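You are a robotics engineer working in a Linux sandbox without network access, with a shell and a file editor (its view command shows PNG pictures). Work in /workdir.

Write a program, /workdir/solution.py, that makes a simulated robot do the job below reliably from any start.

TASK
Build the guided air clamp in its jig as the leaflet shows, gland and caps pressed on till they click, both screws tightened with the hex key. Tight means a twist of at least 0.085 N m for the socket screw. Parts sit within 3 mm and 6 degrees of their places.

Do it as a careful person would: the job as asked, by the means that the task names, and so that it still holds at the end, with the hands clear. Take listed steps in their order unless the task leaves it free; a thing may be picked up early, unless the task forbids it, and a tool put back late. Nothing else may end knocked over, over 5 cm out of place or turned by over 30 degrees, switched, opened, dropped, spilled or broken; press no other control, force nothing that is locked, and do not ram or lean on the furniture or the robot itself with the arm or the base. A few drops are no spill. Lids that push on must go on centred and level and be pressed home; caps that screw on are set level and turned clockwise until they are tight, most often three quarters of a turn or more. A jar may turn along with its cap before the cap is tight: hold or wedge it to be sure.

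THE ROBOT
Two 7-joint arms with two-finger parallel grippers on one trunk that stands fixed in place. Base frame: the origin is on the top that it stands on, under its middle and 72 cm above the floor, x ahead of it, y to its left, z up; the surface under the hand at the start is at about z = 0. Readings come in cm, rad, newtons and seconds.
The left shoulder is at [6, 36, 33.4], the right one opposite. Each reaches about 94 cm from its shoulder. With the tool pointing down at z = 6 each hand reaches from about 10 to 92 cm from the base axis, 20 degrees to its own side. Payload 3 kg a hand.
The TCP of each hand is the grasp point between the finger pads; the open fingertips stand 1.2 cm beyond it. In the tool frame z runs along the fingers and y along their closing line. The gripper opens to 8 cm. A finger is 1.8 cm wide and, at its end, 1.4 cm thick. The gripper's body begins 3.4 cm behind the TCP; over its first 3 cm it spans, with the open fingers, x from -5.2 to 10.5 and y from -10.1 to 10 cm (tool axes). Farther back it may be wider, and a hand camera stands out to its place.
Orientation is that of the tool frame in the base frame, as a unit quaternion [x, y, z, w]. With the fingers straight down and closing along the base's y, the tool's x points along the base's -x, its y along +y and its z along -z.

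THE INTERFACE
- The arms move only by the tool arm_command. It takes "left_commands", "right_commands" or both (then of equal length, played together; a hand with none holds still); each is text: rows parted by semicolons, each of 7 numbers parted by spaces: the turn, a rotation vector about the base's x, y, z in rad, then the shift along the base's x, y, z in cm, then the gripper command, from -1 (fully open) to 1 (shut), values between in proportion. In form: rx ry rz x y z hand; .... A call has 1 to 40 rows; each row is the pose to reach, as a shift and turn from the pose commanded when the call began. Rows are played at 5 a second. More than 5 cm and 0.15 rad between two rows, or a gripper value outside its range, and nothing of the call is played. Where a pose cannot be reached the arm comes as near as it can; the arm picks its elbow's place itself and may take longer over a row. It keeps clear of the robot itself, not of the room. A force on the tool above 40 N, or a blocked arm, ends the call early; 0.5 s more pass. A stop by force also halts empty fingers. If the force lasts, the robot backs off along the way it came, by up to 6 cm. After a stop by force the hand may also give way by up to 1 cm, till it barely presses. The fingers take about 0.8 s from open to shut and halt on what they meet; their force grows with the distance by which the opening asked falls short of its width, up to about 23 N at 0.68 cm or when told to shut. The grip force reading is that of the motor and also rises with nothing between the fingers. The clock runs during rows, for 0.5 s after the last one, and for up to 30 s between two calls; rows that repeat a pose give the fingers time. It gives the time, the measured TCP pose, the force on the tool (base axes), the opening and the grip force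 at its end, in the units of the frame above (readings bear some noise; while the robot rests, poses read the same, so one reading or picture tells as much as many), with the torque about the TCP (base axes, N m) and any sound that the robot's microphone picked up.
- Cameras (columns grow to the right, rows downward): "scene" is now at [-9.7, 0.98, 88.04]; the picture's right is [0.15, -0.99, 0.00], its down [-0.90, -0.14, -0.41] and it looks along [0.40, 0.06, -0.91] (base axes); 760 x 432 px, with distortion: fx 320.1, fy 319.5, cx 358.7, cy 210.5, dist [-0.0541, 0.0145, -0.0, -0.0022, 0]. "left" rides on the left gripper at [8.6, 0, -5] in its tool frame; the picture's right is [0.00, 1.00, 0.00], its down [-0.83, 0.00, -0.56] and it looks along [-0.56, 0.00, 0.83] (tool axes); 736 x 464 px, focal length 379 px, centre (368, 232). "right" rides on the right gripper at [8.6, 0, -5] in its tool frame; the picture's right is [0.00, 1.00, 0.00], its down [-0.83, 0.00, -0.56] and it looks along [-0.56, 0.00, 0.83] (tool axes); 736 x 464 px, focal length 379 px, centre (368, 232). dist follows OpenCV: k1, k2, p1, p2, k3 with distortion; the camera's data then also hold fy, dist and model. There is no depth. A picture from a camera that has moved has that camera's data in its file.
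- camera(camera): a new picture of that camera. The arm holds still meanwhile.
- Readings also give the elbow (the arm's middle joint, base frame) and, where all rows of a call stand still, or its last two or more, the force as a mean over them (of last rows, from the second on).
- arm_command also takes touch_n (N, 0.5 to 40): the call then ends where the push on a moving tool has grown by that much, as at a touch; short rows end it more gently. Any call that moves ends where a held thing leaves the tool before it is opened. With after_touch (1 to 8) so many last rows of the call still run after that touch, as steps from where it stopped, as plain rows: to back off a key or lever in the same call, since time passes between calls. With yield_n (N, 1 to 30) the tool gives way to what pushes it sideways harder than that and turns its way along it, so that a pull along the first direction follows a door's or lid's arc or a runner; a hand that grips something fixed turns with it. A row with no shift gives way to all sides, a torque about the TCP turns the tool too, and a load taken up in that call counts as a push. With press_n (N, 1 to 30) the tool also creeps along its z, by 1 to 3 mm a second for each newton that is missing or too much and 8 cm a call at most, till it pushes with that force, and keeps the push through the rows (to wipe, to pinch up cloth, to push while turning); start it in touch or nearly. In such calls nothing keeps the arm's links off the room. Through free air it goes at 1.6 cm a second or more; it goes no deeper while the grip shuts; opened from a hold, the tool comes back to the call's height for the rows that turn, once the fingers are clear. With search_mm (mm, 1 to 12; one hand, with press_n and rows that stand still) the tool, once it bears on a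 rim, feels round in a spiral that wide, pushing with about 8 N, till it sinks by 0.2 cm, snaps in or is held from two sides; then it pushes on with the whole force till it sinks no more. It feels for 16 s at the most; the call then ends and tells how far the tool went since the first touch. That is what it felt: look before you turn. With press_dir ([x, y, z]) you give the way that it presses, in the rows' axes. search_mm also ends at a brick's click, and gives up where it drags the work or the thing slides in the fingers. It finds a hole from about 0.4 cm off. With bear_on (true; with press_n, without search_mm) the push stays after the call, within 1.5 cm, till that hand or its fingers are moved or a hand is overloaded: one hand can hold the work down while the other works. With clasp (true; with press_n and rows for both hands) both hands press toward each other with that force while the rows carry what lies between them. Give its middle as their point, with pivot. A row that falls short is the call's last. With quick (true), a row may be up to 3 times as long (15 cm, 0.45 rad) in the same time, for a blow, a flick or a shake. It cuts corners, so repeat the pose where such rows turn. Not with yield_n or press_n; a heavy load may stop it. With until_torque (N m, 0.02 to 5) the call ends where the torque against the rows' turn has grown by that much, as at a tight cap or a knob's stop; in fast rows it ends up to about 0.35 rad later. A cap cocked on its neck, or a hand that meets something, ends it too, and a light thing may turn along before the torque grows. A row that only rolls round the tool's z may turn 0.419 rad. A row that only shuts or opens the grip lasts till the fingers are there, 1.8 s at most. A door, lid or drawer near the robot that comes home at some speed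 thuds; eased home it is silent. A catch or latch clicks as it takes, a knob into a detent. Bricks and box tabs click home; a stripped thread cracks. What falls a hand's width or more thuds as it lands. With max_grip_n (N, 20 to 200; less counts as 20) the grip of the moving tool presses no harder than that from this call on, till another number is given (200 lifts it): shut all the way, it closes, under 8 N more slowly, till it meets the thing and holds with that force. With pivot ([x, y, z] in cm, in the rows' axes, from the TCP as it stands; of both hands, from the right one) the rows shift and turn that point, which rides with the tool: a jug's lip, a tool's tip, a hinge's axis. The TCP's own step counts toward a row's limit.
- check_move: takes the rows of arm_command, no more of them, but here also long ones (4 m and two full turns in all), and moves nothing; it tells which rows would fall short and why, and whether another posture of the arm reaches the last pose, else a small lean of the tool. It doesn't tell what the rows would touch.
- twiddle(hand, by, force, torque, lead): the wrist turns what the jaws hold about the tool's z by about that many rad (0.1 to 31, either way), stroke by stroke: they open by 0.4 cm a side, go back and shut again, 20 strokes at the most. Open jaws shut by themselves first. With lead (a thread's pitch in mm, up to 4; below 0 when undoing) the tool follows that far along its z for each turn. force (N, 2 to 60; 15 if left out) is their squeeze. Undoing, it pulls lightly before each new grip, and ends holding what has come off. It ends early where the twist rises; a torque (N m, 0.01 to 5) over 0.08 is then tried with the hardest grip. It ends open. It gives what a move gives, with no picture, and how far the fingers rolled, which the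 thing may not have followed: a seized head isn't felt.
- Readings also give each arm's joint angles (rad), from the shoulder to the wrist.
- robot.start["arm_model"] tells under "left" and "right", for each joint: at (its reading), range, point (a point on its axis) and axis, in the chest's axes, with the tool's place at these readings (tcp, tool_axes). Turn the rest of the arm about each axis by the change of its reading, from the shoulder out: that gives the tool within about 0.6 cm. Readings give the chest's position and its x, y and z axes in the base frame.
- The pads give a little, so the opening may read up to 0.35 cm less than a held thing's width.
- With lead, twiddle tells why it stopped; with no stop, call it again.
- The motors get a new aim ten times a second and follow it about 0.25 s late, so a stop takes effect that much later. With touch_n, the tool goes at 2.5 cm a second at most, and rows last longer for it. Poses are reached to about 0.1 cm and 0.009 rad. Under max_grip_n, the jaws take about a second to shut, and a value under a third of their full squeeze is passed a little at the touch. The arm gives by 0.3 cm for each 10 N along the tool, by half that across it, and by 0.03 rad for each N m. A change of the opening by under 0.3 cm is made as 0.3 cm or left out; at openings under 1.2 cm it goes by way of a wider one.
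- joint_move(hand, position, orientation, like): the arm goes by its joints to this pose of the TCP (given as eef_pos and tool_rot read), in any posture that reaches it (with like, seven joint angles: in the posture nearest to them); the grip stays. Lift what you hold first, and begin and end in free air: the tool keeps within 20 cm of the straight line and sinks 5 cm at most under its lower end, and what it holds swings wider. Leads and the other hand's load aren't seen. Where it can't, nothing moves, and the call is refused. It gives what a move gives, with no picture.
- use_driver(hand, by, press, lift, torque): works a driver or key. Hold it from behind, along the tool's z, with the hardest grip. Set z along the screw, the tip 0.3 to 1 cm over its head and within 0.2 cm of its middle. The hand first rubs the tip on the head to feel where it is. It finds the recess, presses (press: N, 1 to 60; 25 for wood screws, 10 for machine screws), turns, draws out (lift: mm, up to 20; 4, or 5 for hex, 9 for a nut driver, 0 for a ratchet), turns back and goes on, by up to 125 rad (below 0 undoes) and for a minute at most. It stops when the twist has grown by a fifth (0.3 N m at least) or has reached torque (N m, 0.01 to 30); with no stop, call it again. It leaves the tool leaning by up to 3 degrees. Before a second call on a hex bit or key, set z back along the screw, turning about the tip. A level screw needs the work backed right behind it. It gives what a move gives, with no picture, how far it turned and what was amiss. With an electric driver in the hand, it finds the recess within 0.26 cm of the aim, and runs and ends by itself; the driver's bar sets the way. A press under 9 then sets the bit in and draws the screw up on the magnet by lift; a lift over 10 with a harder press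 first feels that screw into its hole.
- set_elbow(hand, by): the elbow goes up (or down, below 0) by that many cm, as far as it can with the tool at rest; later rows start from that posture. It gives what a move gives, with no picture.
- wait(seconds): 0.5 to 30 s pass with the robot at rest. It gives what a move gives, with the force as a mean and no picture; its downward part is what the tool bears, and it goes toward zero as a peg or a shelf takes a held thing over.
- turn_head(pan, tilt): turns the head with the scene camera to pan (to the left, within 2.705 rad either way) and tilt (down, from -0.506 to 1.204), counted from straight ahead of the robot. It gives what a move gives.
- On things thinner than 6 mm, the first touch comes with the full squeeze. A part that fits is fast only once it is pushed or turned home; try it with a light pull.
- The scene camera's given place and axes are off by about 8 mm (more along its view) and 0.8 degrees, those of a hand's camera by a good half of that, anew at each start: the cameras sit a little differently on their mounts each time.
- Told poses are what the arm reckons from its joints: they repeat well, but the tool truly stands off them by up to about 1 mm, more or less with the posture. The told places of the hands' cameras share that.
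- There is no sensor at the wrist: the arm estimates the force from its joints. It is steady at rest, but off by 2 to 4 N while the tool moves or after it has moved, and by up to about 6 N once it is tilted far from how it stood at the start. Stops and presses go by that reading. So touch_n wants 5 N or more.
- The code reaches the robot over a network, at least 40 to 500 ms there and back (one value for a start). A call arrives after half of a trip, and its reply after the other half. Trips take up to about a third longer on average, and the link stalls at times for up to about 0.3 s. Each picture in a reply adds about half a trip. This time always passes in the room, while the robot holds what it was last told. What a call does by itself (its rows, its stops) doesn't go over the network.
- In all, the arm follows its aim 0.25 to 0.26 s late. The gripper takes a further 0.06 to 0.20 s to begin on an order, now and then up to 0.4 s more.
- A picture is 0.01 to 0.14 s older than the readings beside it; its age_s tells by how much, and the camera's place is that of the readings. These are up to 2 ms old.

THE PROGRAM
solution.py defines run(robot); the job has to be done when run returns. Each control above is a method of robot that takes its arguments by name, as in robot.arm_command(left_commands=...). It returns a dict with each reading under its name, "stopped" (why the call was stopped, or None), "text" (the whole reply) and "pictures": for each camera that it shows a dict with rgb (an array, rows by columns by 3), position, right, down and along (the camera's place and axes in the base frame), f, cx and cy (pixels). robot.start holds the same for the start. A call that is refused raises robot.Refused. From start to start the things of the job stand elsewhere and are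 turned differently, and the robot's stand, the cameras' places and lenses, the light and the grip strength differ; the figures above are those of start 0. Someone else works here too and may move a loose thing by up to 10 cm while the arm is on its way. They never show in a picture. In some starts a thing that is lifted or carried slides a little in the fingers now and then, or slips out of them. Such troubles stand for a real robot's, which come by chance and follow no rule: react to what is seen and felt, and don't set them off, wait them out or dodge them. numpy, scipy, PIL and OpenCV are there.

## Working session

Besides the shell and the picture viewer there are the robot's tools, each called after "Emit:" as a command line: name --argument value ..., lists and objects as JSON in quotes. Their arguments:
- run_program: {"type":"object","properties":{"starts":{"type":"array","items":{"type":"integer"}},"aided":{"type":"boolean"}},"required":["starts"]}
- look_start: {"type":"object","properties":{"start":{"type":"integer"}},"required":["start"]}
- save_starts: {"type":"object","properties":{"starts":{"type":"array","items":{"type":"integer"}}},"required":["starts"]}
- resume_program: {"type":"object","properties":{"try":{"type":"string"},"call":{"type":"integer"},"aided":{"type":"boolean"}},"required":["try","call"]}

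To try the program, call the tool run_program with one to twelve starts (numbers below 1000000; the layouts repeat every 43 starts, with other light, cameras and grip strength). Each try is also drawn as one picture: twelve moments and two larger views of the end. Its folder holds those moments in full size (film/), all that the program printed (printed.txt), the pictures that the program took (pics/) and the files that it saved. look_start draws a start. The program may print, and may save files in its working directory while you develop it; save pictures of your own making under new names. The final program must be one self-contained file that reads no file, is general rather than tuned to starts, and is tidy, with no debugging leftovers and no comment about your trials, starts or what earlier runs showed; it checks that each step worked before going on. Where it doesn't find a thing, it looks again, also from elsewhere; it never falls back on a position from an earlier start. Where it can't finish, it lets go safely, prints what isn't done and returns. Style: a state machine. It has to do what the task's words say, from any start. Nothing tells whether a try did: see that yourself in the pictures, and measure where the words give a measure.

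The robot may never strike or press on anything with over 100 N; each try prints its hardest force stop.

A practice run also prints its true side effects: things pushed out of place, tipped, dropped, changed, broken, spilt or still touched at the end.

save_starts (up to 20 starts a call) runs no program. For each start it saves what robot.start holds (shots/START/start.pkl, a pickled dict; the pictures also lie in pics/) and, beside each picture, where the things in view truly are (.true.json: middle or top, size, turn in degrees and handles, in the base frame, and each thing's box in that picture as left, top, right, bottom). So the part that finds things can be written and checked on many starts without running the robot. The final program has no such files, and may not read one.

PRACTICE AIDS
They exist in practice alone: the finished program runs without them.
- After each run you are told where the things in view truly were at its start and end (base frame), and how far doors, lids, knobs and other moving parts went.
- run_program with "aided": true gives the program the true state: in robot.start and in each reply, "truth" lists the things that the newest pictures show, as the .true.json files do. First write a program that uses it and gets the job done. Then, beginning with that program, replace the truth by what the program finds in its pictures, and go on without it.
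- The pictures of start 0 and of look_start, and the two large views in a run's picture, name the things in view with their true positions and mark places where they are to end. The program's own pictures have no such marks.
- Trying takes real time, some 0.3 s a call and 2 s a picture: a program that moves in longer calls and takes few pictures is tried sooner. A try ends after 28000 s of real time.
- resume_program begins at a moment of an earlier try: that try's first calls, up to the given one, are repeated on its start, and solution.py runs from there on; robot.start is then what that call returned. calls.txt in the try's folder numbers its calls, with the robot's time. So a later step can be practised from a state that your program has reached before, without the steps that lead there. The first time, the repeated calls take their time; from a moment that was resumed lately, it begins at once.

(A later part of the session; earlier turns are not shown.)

Emit:
run_program --starts '[9,25,24,39,47,49,50,51,57,58]' --aided true

```text
start 9: the program ran to its end; ended at 673 s after 358 calls; force stops 0; side effects: none; picture: runs/045_start9/film.png
truly, at the start (base frame, cm): cylinder body middle [17.9, 21.8, 3.0], turned -61.0 degrees; piston middle [22.2, 33.2, 5.2], turned -67.0 degrees; bumper ring middle [32.4, 23.1, 0.5], turned 151.0 degrees; guide bush middle [43.2, 44.7, 1.3], turned 113.0 degrees; guide rod middle [44.0, 35.5, 5.6], turned -90.0 degrees; guide bush middle [53.8, 41.8, 1.3], turned 155.0 degrees; guide rod middle [44.0, 29.5, 5.6], turned -90.0 degrees; push plate middle [30.9, -33.4, 0.6], turned 121.0 degrees; seal plate middle [49.4, -0.9, 0.4], turned 98.0 degrees; port block middle [15.7, 1.0, 1.5], turned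 138.0 degrees; rod gland middle [36.0, 48.7, 0.9], turned 114.0 degrees; lock cap middle [26.9, 19.2, 0.8], turned -166.0 degrees; lock cap middle [27.1, -13.5, 0.8], turned 178.0 degrees; lock cap middle [27.8, -18.4, 0.8], turned -14.0 degrees; socket screw middle [42.9, -24.6, 1.9], turned 10.0 degrees; socket screw middle [45.2, 20.2, 2.0], turned 112.0 degrees
truly, at the end (base frame, cm): cylinder body middle [33.8, 10.0, 3.8], turned -90.0 degrees; guide bush middle [35.1, 12.9, 6.5], turned 148.0 degrees; guide bush middle [35.1, 7.0, 6.5], turned 23.0 degrees; push plate middle [35.1, 9.9, 10.4], turned -90.0 degrees; seal plate middle [25.8, 10.4, 1.2], turned 86.0 degrees; port block middle [15.7, 1.0, 1.5], turned 138.0 degrees; rod gland middle [35.1, 10.0, 6.9], turned 113.0 degrees; lock cap middle [35.0, 10.0, 11.8], turned 178.0 degrees; lock cap middle [35.1, 7.0, 11.8], turned -136.0 degrees; lock cap middle [35.1, 12.9, 11.8], turned 61.0 degrees; socket screw middle [42.9, -24.6, 1.9], turned 10.0 degrees; socket screw middle [45.2, 20.2, 2.0], turned 112.0 degrees; leaflet middle [64.3, 10.5, 13.3], turned -95.0 degrees; tee handle hex key middle [44.0, -17.0, 7.5], turned -90.0 degrees
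The seal slipped out of the fingers.
Not done: fit the seal, fit the block, fit the screw, fit the screw, tighten a screw, tighten a screw, put the key back.

start 25: the program ran to its end; ended at 1497 s after 769 calls; force stops 0; side effects: none; picture: runs/045_start25/film.png
truly, at the start (base frame, cm): cylinder body middle [13.6, 0.1, 3.0], turned -87.0 degrees; piston middle [24.2, -0.2, 5.2], turned -67.0 degrees; bumper ring middle [21.1, -11.2, 0.5], turned 52.0 degrees; guide bush middle [10.4, -15.5, 1.3], turned -164.0 degrees; guide rod middle [44.0, 5.5, 5.6], turned -90.0 degrees; guide bush middle [31.1, -7.7, 1.3], turned 118.0 degrees; guide rod middle [44.0, -0.5, 5.6], turned -90.0 degrees; push plate middle [47.4, -59.7, 0.6], turned -119.0 degrees; seal plate middle [51.4, -30.0, 0.4], turned 105.0 degrees; port block middle [24.2, -20.2, 1.5], turned 39.0 degrees; rod gland middle [32.2, 15.8, 0.9], turned -180.0 degrees; lock cap middle [25.3, -26.5, 0.8], turned -106.0 degrees; lock cap middle [49.9, -19.8, 0.8], turned 92.0 degrees; socket screw middle [52.4, -39.8, 1.9], turned 40.0 degrees; tee handle hex key middle [44.0, -47.0, 7.5], turned -90.0 degrees; leaflet middle [67.1, -25.9, 13.3], turned -88.0 degrees
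truly, at the end (base frame, cm): cylinder body middle [33.7, -20.0, 3.8], turned -91.0 degrees; guide bush middle [35.0, -17.0, 6.5], turned -79.0 degrees; guide rod middle [35.0, -17.0, 6.8], turned -135.0 degrees; guide bush middle [34.9, -23.0, 6.5], turned 124.0 degrees; guide rod middle [34.9, -23.1, 6.8], turned -137.0 degrees; push plate middle [34.9, -20.0, 10.4], turned 89.0 degrees; seal plate middle [31.7, -19.9, 3.3], turned -91.0 degrees; port block middle [31.7, -19.9, 5.2], turned 89.0 degrees; rod gland middle [35.0, -20.0, 6.9], turned 99.0 degrees; lock cap middle [34.9, -23.1, 11.8], turned -138.0 degrees; lock cap middle [35.0, -20.0, 11.8], turned 107.0 degrees; lock cap middle [35.0, -17.0, 11.8], turned 68.0 degrees; socket screw middle [31.7, -23.0, 4.2], turned -161.0 degrees; socket screw middle [31.7, -17.0, 4.2], turned -34.0 degrees; tee handle hex key middle [44.0, -47.2, 7.5], turned -90.0 degrees; leaflet middle [67.1, -25.9, 13.3], turned -88.0 degrees
The clamp is built, both screws are tight and the key is back in its holder.

start 24: the program ran to its end; ended at 1471 s after 691 calls; force stops 0; side effects: none; picture: runs/045_start24/film.png
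truly, at the start (base frame, cm): cylinder body middle [18.4, 15.3, 3.0], turned -173.0 degrees; piston middle [27.7, 15.2, 5.2], turned -72.0 degrees; bumper ring middle [37.4, 26.1, 0.5], turned 15.0 degrees; guide bush middle [50.1, -18.4, 1.3], turned 38.0 degrees; guide rod middle [44.0, 25.5, 5.6], turned -90.0 degrees; guide bush middle [18.7, -8.2, 1.3], turned 123.0 degrees; guide rod middle [44.0, 19.5, 5.6], turned -90.0 degrees; push plate middle [17.0, 2.6, 0.6], turned 46.0 degrees; seal plate middle [8.0, -17.4, 0.4], turned -81.0 degrees; port block middle [35.0, -13.6, 1.5], turned -30.0 degrees; rod gland middle [23.3, 32.8, 0.9], turned -105.0 degrees; lock cap middle [19.7, -19.7, 0.8], turned 102.0 degrees; lock cap middle [33.3, 14.1, 0.8], turned -63.0 degrees; lock cap middle [51.4, -26.7, 0.8], turned -86.0 degrees; socket screw middle [49.1, -5.0, 1.9], turned 150.0 degrees; socket screw middle [49.7, 1.0, 1.9], turned -135.0 degrees
truly, at the end (base frame, cm): cylinder body middle [33.7, 0.0, 3.8], turned -91.0 degrees; push plate middle [35.1, 0.0, 10.4], turned 89.0 degrees; seal plate middle [31.7, 0.0, 3.3], turned -91.0 degrees; port block middle [31.7, 0.0, 5.2], turned -91.0 degrees; rod gland middle [35.0, 0.0, 6.9], turned -98.0 degrees; lock cap middle [35.1, -3.0, 11.8], turned 144.0 degrees; lock cap middle [35.0, 0.0, 11.8], turned -97.0 degrees; lock cap middle [35.2, 3.1, 11.8], turned -93.0 degrees; tee handle hex key middle [44.0, -27.2, 7.5], turned -90.0 degrees; leaflet middle [63.8, 5.8, 13.3], turned -88.0 degrees
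The clamp is built, both screws are tight and the key is back in its holder.

start 39: the program ran to its end; ended at 1190 s after 637 calls; force stops 0; side effects: none; picture: runs/045_start39/film.png
truly, at the start (base frame, cm): cylinder body middle [27.1, 20.1, 3.0], turned -102.0 degrees; piston middle [17.2, 21.0, 5.2], turned -98.0 degrees; bumper ring middle [35.9, 5.6, 0.5], turned -10.0 degrees; guide bush middle [54.3, 35.2, 1.3], turned 163.0 degrees; guide rod middle [39.0, 30.5, 5.6], turned -90.0 degrees; guide bush middle [31.4, -8.0, 1.3], turned 27.0 degrees; guide rod middle [39.0, 24.5, 5.6], turned -90.0 degrees; push plate middle [27.2, -28.0, 0.6], turned 98.0 degrees; seal plate middle [20.7, -2.7, 0.4], turned 159.0 degrees; port block middle [23.4, -11.6, 1.5], turned -88.0 degrees; rod gland middle [21.4, 28.7, 0.9], turned 81.0 degrees; lock cap middle [35.3, 18.7, 0.8], turned 143.0 degrees; lock cap middle [49.0, -19.5, 0.8], turned 71.0 degrees; lock cap middle [1.6, -13.8, 0.8], turned -18.0 degrees; leaflet middle [61.6, 10.4, 13.3], turned -84.0 degrees; tee handle hex key middle [39.0, -22.0, 7.5], turned -90.0 degrees
truly, at the end (base frame, cm): cylinder body middle [28.7, 5.0, 3.8], turned -91.0 degrees; push plate middle [30.0, 5.0, 10.4], turned 88.0 degrees; seal plate middle [26.7, 5.1, 3.3], turned 89.0 degrees; port block middle [26.7, 5.0, 5.2], turned 90.0 degrees; rod gland middle [30.0, 5.0, 6.9], turned 82.0 degrees; lock cap middle [30.0, 5.0, 11.8], turned 109.0 degrees; lock cap middle [29.9, 2.0, 11.8], turned 129.0 degrees; lock cap middle [30.1, 8.0, 11.8], turned -65.0 degrees; tee handle hex key middle [39.0, -22.1, 7.5], turned -90.0 degrees
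The rod slipped out of the fingers.
The clamp is built, both screws are tight and the key is back in its holder.

start 47: the program ran to its end; ended at 1218 s after 669 calls; force stops 1, the hardest at 40 N; side effects: none; picture: runs/045_start47/film.png
truly, at the start (base frame, cm): cylinder body middle [35.3, 41.4, 3.0], turned 122.0 degrees; piston middle [36.0, 27.6, 5.2], turned -96.0 degrees; bumper ring middle [39.0, 18.0, 0.5], turned -176.0 degrees; guide bush middle [50.1, -11.9, 1.3], turned 153.0 degrees; guide rod middle [44.0, 25.5, 5.6], turned -90.0 degrees; guide bush middle [41.2, -15.7, 1.3], turned 167.0 degrees; guide rod middle [44.0, 19.5, 5.6], turned -90.0 degrees; push plate middle [21.6, 5.9, 0.6], turned 32.0 degrees; seal plate middle [33.2, -24.1, 0.4], turned -170.0 degrees; port block middle [40.8, -34.1, 1.5], turned -19.0 degrees; rod gland middle [60.4, 22.5, 0.9], turned -154.0 degrees; lock cap middle [29.4, -10.9, 0.8], turned -113.0 degrees; lock cap middle [24.2, -18.6, 0.8], turned 17.0 degrees; tee handle hex key middle [44.0, -27.0, 7.5], turned -90.0 degrees; leaflet middle [66.0, -4.9, 13.3], turned -97.0 degrees
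truly, at the end (base frame, cm): cylinder body middle [33.7, 0.0, 3.8], turned -91.0 degrees; push plate middle [35.0, 0.0, 10.4], turned 90.0 degrees; port block middle [31.7, 0.1, 5.2], turned -91.0 degrees; rod gland middle [35.0, 0.0, 6.9], turned 145.0 degrees; lock cap middle [35.0, 0.0, 11.8], turned -99.0 degrees; lock cap middle [35.1, 3.0, 11.8], turned 105.0 degrees; lock cap middle [35.1, -3.1, 11.8], turned 44.0 degrees; tee handle hex key middle [44.0, -27.1, 7.5], turned -89.0 degrees; leaflet middle [66.0, -4.9, 13.3], turned -97.0 degrees
The clamp is built, both screws are tight and the key is back in its holder.

start 49: the program ran to its end; ended at 1169 s after 604 calls; force stops 0; side effects: none; picture: runs/045_start49/film.png
truly, at the start (base frame, cm): cylinder body middle [15.3, 16.3, 3.0], turned 156.0 degrees; piston middle [31.6, 27.2, 5.2], turned -115.0 degrees; bumper ring middle [18.8, 36.0, 0.5], turned -23.0 degrees; guide bush middle [25.5, 20.4, 1.3], turned -173.0 degrees; guide rod middle [39.0, 30.5, 5.6], turned -90.0 degrees; guide bush middle [32.3, 16.1, 1.3], turned 103.0 degrees; guide rod middle [39.0, 24.5, 5.6], turned -90.0 degrees; push plate middle [29.6, -13.3, 0.6], turned 75.0 degrees; seal plate middle [15.4, 1.9, 0.4], turned -25.0 degrees; port block middle [39.0, -30.3, 1.5], turned -28.0 degrees; rod gland middle [43.5, 3.4, 0.9], turned 140.0 degrees; lock cap middle [16.9, -19.4, 0.8], turned -33.0 degrees; lock cap middle [27.4, -29.0, 0.8], turned -78.0 degrees; lock cap middle [23.7, -6.3, 0.8], turned 157.0 degrees; socket screw middle [44.7, -13.4, 1.9], turned 10.0 degrees; tee handle hex key middle [39.0, -22.0, 7.5], turned -90.0 degrees
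truly, at the end (base frame, cm): cylinder body middle [28.7, 5.0, 3.8], turned -91.0 degrees; push plate middle [30.0, 5.0, 10.4], turned 90.0 degrees; seal plate middle [26.7, 5.0, 3.3], turned 89.0 degrees; port block middle [26.7, 5.0, 5.2], turned -90.0 degrees; rod gland middle [30.0, 5.0, 6.9], turned 154.0 degrees; lock cap middle [30.0, 1.9, 11.8], turned -20.0 degrees; lock cap middle [30.1, 8.0, 11.8], turned -110.0 degrees; lock cap middle [30.0, 5.0, 11.8], turned 153.0 degrees; tee handle hex key middle [39.0, -22.2, 7.5], turned -90.0 degrees; leaflet middle [59.6, 7.1, 13.3], turned -96.0 degrees
The clamp is built, both screws are tight and the key is back in its holder.

start 50: the program ran to its end; ended at 1218 s after 616 calls; force stops 2, the hardest at 40 N; side effects: none; picture: runs/045_start50/film.png
truly, at the start (base frame, cm): cylinder body middle [36.2, 21.1, 3.0], turned -75.0 degrees; piston middle [26.8, 28.5, 5.2], turned -105.0 degrees; bumper ring middle [27.5, 33.8, 0.5], turned 118.0 degrees; guide bush middle [16.1, 17.9, 1.3], turned -136.0 degrees; guide rod middle [44.0, 25.5, 5.6], turned -90.0 degrees; guide bush middle [50.5, 10.2, 1.3], turned -106.0 degrees; guide rod middle [44.0, 19.5, 5.6], turned -90.0 degrees; push plate middle [21.6, 2.3, 0.6], turned -26.0 degrees; seal plate middle [30.1, -10.5, 0.4], turned 157.0 degrees; port block middle [39.1, -41.9, 1.5], turned -32.0 degrees; rod gland middle [28.5, 23.6, 0.9], turned -172.0 degrees; lock cap middle [41.3, 6.7, 0.8], turned 46.0 degrees; lock cap middle [41.1, 0.5, 0.8], turned 33.0 degrees; lock cap middle [48.9, -19.6, 0.8], turned -57.0 degrees; tee handle hex key middle [44.0, -27.0, 7.5], turned -90.0 degrees; leaflet middle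 [68.0, -5.5, 13.3], turned -92.0 degrees
truly, at the end (base frame, cm): cylinder body middle [33.7, 0.0, 3.8], turned -91.0 degrees; push plate middle [35.0, 0.0, 10.4], turned -90.0 degrees; seal plate middle [31.6, 0.0, 3.3], turned 89.0 degrees; port block middle [31.7, 0.1, 5.2], turned -91.0 degrees; rod gland middle [35.0, 0.0, 6.9], turned 142.0 degrees; lock cap middle [35.0, 0.0, 11.8], turned -15.0 degrees; lock cap middle [35.0, 3.0, 11.8], turned -29.0 degrees; lock cap middle [34.9, -3.0, 11.8], turned -12.0 degrees; tee handle hex key middle [44.0, -27.2, 7.5], turned -90.0 degrees; leaflet middle [68.0, -5.5, 13.3], turned -92.0 degrees
The clamp is built, both screws are tight and the key is back in its holder.

start 51: the program ran to its end; ended at 1090 s after 575 calls; force stops 0; side effects: none; picture: runs/045_start51/film.png
truly, at the start (base frame, cm): cylinder body middle [18.3, 11.8, 3.0], turned -83.0 degrees; piston middle [27.4, 36.6, 5.2], turned -77.0 degrees; bumper ring middle [34.6, 35.1, 0.5], turned -164.0 degrees; guide bush middle [44.6, 7.4, 1.3], turned -69.0 degrees; guide rod middle [44.0, 35.5, 5.6], turned -90.0 degrees; guide bush middle [54.7, 28.0, 1.3], turned -102.0 degrees; guide rod middle [44.0, 29.5, 5.6], turned -90.0 degrees; push plate middle [27.4, -17.7, 0.6], turned -147.0 degrees; seal plate middle [17.9, -3.4, 0.4], turned -68.0 degrees; port block middle [31.7, -0.2, 1.5], turned 25.0 degrees; lock cap middle [33.8, 18.2, 0.8], turned -27.0 degrees; lock cap middle [38.9, 20.9, 0.8], turned 30.0 degrees; tee handle hex key middle [44.0, -17.0, 7.5], turned -90.0 degrees; leaflet middle [68.5, 9.4, 13.3], turned -90.0 degrees
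truly, at the end (base frame, cm): cylinder body middle [33.7, 10.0, 3.8], turned -91.0 degrees; piston middle [35.0, 10.0, 6.8], turned -63.0 degrees; guide bush middle [34.9, 7.1, 6.5], turned -106.0 degrees; guide rod middle [35.0, 13.0, 6.8], turned -167.0 degrees; guide rod middle [34.9, 7.0, 6.8], turned -95.0 degrees; push plate middle [34.9, 10.0, 10.4], turned -92.0 degrees; seal plate middle [31.6, 10.1, 3.3], turned 89.0 degrees; port block middle [31.7, 10.1, 5.2], turned -91.0 degrees; rod gland middle [35.0, 10.0, 6.9], turned 128.0 degrees; lock cap middle [34.9, 7.0, 11.8], turned -46.0 degrees; lock cap middle [35.0, 10.0, 11.8], turned 0.0 degrees; lock cap middle [35.0, 13.0, 11.8], turned -44.0 degrees; socket screw middle [31.7, 7.0, 4.2], turned 166.0 degrees; socket screw middle [31.7, 13.0, 4.2], turned -126.0 degrees; tee handle hex key middle [44.0, -16.9, 7.5], turned -90.0 degrees; leaflet middle [68.5, 9.4, 13.3], turned -90.0 degrees
The clamp is built, both screws are tight and the key is back in its holder.

start 57: the program ran to its end; ended at 1357 s after 709 calls; force stops 0; side effects: none; picture: runs/045_start57/film.png
truly, at the start (base frame, cm): cylinder body middle [15.7, 6.8, 3.0], turned 130.0 degrees; piston middle [14.8, 21.9, 5.2], turned -127.0 degrees; bumper ring middle [52.5, 25.2, 0.5], turned 93.0 degrees; guide bush middle [47.4, 17.9, 1.3], turned 112.0 degrees; guide rod middle [44.0, 25.5, 5.6], turned -90.0 degrees; guide bush middle [37.3, -20.8, 1.3], turned -76.0 degrees; guide rod middle [44.0, 19.5, 5.6], turned -90.0 degrees; push plate middle [45.2, -2.6, 0.6], turned 179.0 degrees; seal plate middle [17.4, -8.4, 0.4], turned 50.0 degrees; port block middle [30.8, -19.9, 1.5],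 turned -57.0 degrees; rod gland middle [46.2, 38.6, 0.9], turned -98.0 degrees; lock cap middle [50.0, -12.2, 0.8], turned -136.0 degrees; lock cap middle [25.0, -0.4, 0.8], turned 54.0 degrees; lock cap middle [37.7, -30.2, 0.8], turned -86.0 degrees; socket screw middle [40.1, 15.5, 1.9], turned 105.0 degrees; socket screw middle [25.5, -24.2, 1.9], turned -82.0 degrees
truly, at the end (base frame, cm): cylinder body middle [33.7, 0.0, 3.8], turned -91.0 degrees; guide bush middle [35.1, 3.0, 6.5], turned -173.0 degrees; guide bush middle [35.0, -3.0, 6.5], turned -4.0 degrees; push plate middle [34.9, 0.0, 10.4], turned -91.0 degrees; seal plate middle [31.7, 0.0, 3.3], turned -91.0 degrees; port block middle [31.7, 0.0, 5.2], turned -91.0 degrees; rod gland middle [35.0, 0.0, 6.9], turned -83.0 degrees; lock cap middle [35.0, 3.0, 11.8], turned 178.0 degrees; lock cap middle [35.0, 0.0, 11.8], turned 72.0 degrees; lock cap middle [34.9, -3.0, 11.8], turned 15.0 degrees; tee handle hex key middle [44.0, -27.1, 7.5], turned -89.0 degrees; leaflet middle [64.1, -5.1, 13.3], turned -94.0 degrees
The clamp is built, both screws are tight and the key is back in its holder.

start 58: the program ran to its end; ended at 1510 s after 874 calls; force stops 0; side effects: none; picture: runs/045_start58/film.png
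truly, at the start (base frame, cm): cylinder body middle [12.6, 17.5, 3.0], turned -58.0 degrees; piston middle [29.4, 14.7, 5.2], turned -62.0 degrees; bumper ring middle [41.4, 36.7, 0.5], turned 40.0 degrees; guide bush middle [16.9, -6.1, 1.3], turned 133.0 degrees; guide rod middle [44.0, 25.5, 5.6], turned -90.0 degrees; guide bush middle [29.2, 27.4, 1.3], turned -38.0 degrees; guide rod middle [44.0, 19.5, 5.6], turned -90.0 degrees; push plate middle [45.6, -20.6, 0.6], turned 1.0 degrees; seal plate middle [33.2, -26.4, 0.4], turned 116.0 degrees; port block middle [44.5, -42.5, 1.5], turned 112.0 degrees; rod gland middle [37.1, 17.1, 0.9], turned 176.0 degrees; lock cap middle [49.5, 1.2, 0.8], turned -77.0 degrees; lock cap middle [30.9, 7.9, 0.8], turned -26.0 degrees; lock cap middle [10.5, -17.2, 0.8], turned -42.0 degrees; socket screw middle [53.8, -20.2, 1.9], turned 9.0 degrees; socket screw middle [30.9, -9.8, 1.9], turned -7.0 degrees
truly, at the end (base frame, cm): cylinder body middle [33.7, 0.1, 3.8], turned -90.0 degrees; guide bush middle [35.1, -2.9, 6.5], turned 113.0 degrees; guide bush middle [35.1, 3.1, 6.5], turned 23.0 degrees; push plate middle [35.0, 0.1, 10.4], turned 90.0 degrees; seal plate middle [32.2, -23.9, 0.4], turned 114.0 degrees; rod gland middle [35.0, 0.1, 6.9], turned 114.0 degrees; lock cap middle [35.0, -2.9, 11.8], turned -123.0 degrees; lock cap middle [35.1, 3.1, 11.8], turned -25.0 degrees; lock cap middle [35.0, 0.0, 11.8], turned -1.0 degrees; socket screw middle [30.9, -9.8, 1.9], turned -7.0 degrees
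Trouble: the fingers do not go round the seal.
Trouble: the fingers do not go round the seal.
Trouble: the fingers do not go round the seal.
Trouble: the fingers do not go round the seal.
Trouble: the fingers do not go round the seal.
Not done: fit the seal, fit the block, fit the screw, fit the screw, tighten a screw, tighten a screw, put the key back.
```

```bash
cd /workdir && python summ.py 045 | grep -v "REFUSED\|depths" | head -150
```

```text
== 045_start24
   c322 seal: PLAN seal left aside [ 18. -12. 0.] c11.4 tilt 15 from [ 7.98 -17.39 0.33] grip [0. 0. 1.4
       inspect v71 [-0.02 -0. -0.01] [ 0. 0.2 -0. ] 0.02/128
       sight v72 [ 0. 0. -0.] [-0. -0. -0.2] 0.07/206
       SEEK seal [ 17.95 -12.01 0.33] -> (array([ 18.19, -12.07, 0.27]), 'tilt', 0, 'TRUE [18.2, -12.1, 0.4] tilt 0 yaw -16.0') v76
   c362 seal: PLAN seal left aside [ 18. -12. 0.] c0.1 tilt 25 from [ 18.19 -12.07 0.27] grip [ 0. -0. 1
   c402 block: measure_work v88 [0.08 0.05 0.24] [-0. 0. 0.1] 0.49/285 alt
       height 4.61
       search err [-0.28 -0.03 -0.05]
       search err [-0.29 -0.08 -0.01]
       height 4.70
       search err [ 0.08 -0.06 -4.62]
   DONE: 
   c691 : END 1470.5
== 045_start25
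   c52 body: PLAN body left aside [20. 12. 0.] c6.3 tilt 55 from [13.63 0.08 3.02] grip [3.23 1.3 5.13]
   c144 gland: height 0.69
       search err [-0.02 -0.2 -0.46]
   c252 plate: sight v58 [-0.14 -0.01 0. ] [-0. -0. -0.1] 0.05/131
       SEEK plate [ 47.46 -59.73 0.6 ] -> (array([ 54.07, -53.71, 0.59]), 'tilt', 0, 'TRUE [54.0, -53.7, 0.6] tilt 0 yaw -119.0') v62
   c367 seal: PLAN seal right aside [ 34. -36. 0.] c10.7 tilt 15 from [ 51.4 -30.02 0.29] grip [ 0. -0. 
       inspect v81 [0.01 0. 0.01] [-0. 0.3 0. ] 0.15/128
       sight v82 [ 0.08 0.06 -0. ] [0. 0. 0.2] 0.08/206
       SEEK seal [ 34.02 -35.99 0.33] -> (array([ 33.43, -35.79, 0.32]), 'tilt', 0, 'TRUE [33.4, -35.8, 0.4] tilt 0 yaw -14.0') v86
   c401 seal: PLAN seal left aside [ 18. -12. 0.] c0.6 tilt 5 from [ 33.43 -35.79 0.32] grip [0. 0. 1.37
   c425 seal: measure_work v94 [ 0.07 -0.07 0.11] [ 0.1 0.2 -0.3] 0.49/207 alt
   c458 block: SEAT block None v98
   c481 screw: sight v101 [-0.11 -0. -0. ] [0. 0. 0.] 0.53/94 alt
   c501 screw: sight v105 [ 0.07 0.04 -0. ] [0. 0. 0.] 0.45/94
       SEEK screw [ 52.39 -39.81 1.89] -> (array([ 52.39, -39.83, 1.89]), 'tilt', 0, 'TRUE [52.4, -39.8, 1.9] tilt 0 yaw 40.0') v109
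   c524 screw: sight v111 [0.03 0.07 0. ] [-0. 0. -0.] 0.44/94
       SEEK screw [ 52.39 -39.83 1.89] -> (array([ 52.41, -39.84, 1.89]), 'tilt', 0, 'TRUE [52.4, -39.8, 1.9] tilt 0 yaw 40.0') v115
   c543 screw: sight v117 [0.03 0.07 0. ] [-0. 0. 0.] 0.38/94
       SEEK screw [ 52.41 -39.84 1.89] -> (array([ 52.41, -39.83, 1.89]), 'tilt', 0, 'TRUE [52.4, -39.8, 1.9] tilt 0 yaw 40.0') v121
   c562 screw: sight v123 [-0.02 0.03 0. ] [-0. 0. 0.] 0.50/94 alt
       height 4.66
       search err [ 0.14 -0.17 -0.07]
       search err [ 0.01 -0.22 -0.1 ]
   DONE: 
   c768 : END 1497.2
== 045_start39
   c150 bush: height 1.45
       search err [-0.03 0.03 -1.54]
   c220 rod: PRINT The rod slipped out of the fingers.
       SEEK rod [39.06 30.52 5.2 ] -> (array([39.04, 30.51, 5.6 ]), 'tilt', 0, 'TRUE [39.0, 30.5, 5.6] tilt 0 yaw -96.0') v55
   c438 screw: SEAT screw 0.49 v88
       height 4.78
       search err [ 0.18 -0.12 -4.58]
   DONE: 
   c637 : END 1190.4
== 045_start47
   c119 gland: [10 press_=28] z=8.30 err [-0.01 0.05 -0.33] f [-0.4, -0.8, 2.7] w 3.19 stopped in row 6 (left hand): the force on the tool passed i snap
   c459 screw: SEAT screw None v85
   DONE: 
   c669 : END 1217.7
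== 045_start49
       height 3.15
       search err [-0.26 -0.17 -2.95]
   c152 bush: sight v38 [ 0. -0.03 0. ] [ 0. 0. -0.] 0.00/97
       SEEK bush [25.59 20.38 1.18] -> (array([23.92, 14.63, 1.27]), 'tilt', 0, 'TRUE [23.9, 14.7, 1.3] tilt 0 yaw -173.0') v42
   c394 screw: height 1.28
       height 1.28
   DONE: 
   c603 : END 1169.4
== 045_start50
   c51 body: PLAN body left aside [38. 38. 0.] c4.7 tilt 60 from [36.22 21.04 3.01] grip [3.22 1.3 5.08
   c70 body: height 1.07
       search err [-0.01 0.08 -1.04]
   c136 gland: sight v38 [ 0.01 -0. 0. ] [ 0. 0. -0.] 0.00/83
       SEEK gland [28.51 23.55 0.88] -> (array([28.31, 16.84, 0.87]), 'tilt', 0, 'TRUE [28.3, 16.9, 0.9] tilt 0 yaw -175.0') v42
   c151 gland: [10 press_=28] z=8.33 err [-0.03 0.08 -0.35] f [-1.1, -2.1, 2.4] w 2.99 stopped in row 3 (right hand): the force on the tool passed
       [10 press_=30] z=8.34 err [-0.04 0.01 0.01] f [-2.9, -2.9, 3.5] w 2.99 stopped in row 6 (right hand): the force on the tool passed
       press_with_fingertips call 169 t=335
   c270 plate: height 1.96
       search err [-0.06 -0.01 -2.03]
   c413 screw: SEAT screw 0.52 v90
   c439 screw: SEAT screw None v94
   DONE: 
   c615 : END 1218.4
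== 045_start51
   c312 cap: height 0.89
       search err [ 0.13 -0.36 -0.78]
   c333 seal: measure_work v72 [-0.04 0.06 0.06] [ 0.1 -0.1 -0.2] 0.50/151
   c374 screw: SEAT screw None v80
   c397 screw: SEAT screw None v85
       height 4.71
       search err [ 0.18 -0.3 -4.59]
   DONE: 
   c573 : END 1090.2
== 045_start57
   c52 body: PLAN body left aside [20. 10. 0.] c3.3 tilt 60 from [15.59 6.89 2.99] grip [-2.15 1.3 5.08
   c71 body: height 1.12
       search err [-0.1 -0.05 -1.05]
   c116 ring: sight v34 [-0.06 0.07 0. ] [-0. -0. -0.] 0.00/84
       SEEK ring [52.54 25.32 0.48] -> (array([48.02, 22.72, 0.45]), 'tilt', 0, 'TRUE [48.1, 22.6, 0.5] tilt 0 yaw 90.0') v38
   c137 ring: PLAN ring left aside [56. 30. 0.] c1.0 tilt 15 from [48.02 22.72 0.45] grip [ 0. -0. 1.67]
   c183 gland: height 3.90
       search err [-0.2 0.01 -3.06]
       search err [ 0.06 0.06 -0.77]
   c389 seal: measure_work v89 [-0.1 -0. 0.16] [ 0.2 0. -0.8] 0.47/180 alt
   c475 block: SEAT block None v93
   c498 screw: SEAT screw None v98
   c521 screw: SEAT screw None v103
   DONE: 
   c709 : END 1356.6
== 045_start58
   c218 rod: sight v50 [-0.04 -0.05 -0. ] [-0. 0. -0.] 0.51/111
   c323 seal: PRINT Trouble: the fingers do not go round the seal.
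       SEEK seal [ 33.15 -25.77 0.31] -> (array([ 33.1 , -25.83, 0.3 ]), 'tilt', 0, 'TRUE [33.2, -25.9, 0.4] tilt 0 yaw 117.0') v80
   c442 seal: PRINT Trouble: the fingers do not go round the seal.
       SEEK seal [ 32.84 -25.25 0.3 ] -> (array([ 32.77, -25.29, 0.3 ]), 'tilt', 0, 'TRUE [32.8, -25.3, 0.4] tilt 0 yaw 116.0') v92
   c552 seal: PRINT Trouble: the fingers do not go round the seal.
       SEEK seal [ 32.78 -24.75 0.31] -> (array([ 32.73, -24.78, 0.32]), 'tilt', 0, 'TRUE [32.8, -24.8, 0.4] tilt 0 yaw 116.0') v104
   c662 seal: PRINT Trouble: the fingers do not go round the seal.
       SEEK seal [ 32.5 -24.38 0.3 ] -> (array([ 32.41, -24.42, 0.3 ]), 'tilt', 0, 'TRUE [32.5, -24.5, 0.4] tilt 0 yaw 116.0') v116
   c772 seal: PRINT Trouble: the fingers do not go round the seal.
       give_up call 873 t=1506
       PRINT Not done: fit the seal, fit the block, fit the screw, fit the screw, tighten a screw, tighten a screw, put the key back.
       END 1510.0
== 045_start9
   c234 plate: height 2.25
       search err [ 0.02 0.19 -2.17]
   c334 seal: PRINT The seal slipped out of the fingers.
       SEEK seal [28.31 9.94 0.33] -> (array([26.07, 10.35, 0.56]), 'tilt', 54, 'TRUE [25.8, 10.4, 1.2] tilt 90 yaw 86.0') v74
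   c357 seal: give_up call 357 t=670
       PRINT Not done: fit the seal, fit the block, fit the screw, fit the screw, tighten a screw, tighten a screw, put the key back.
       END 673.4
```

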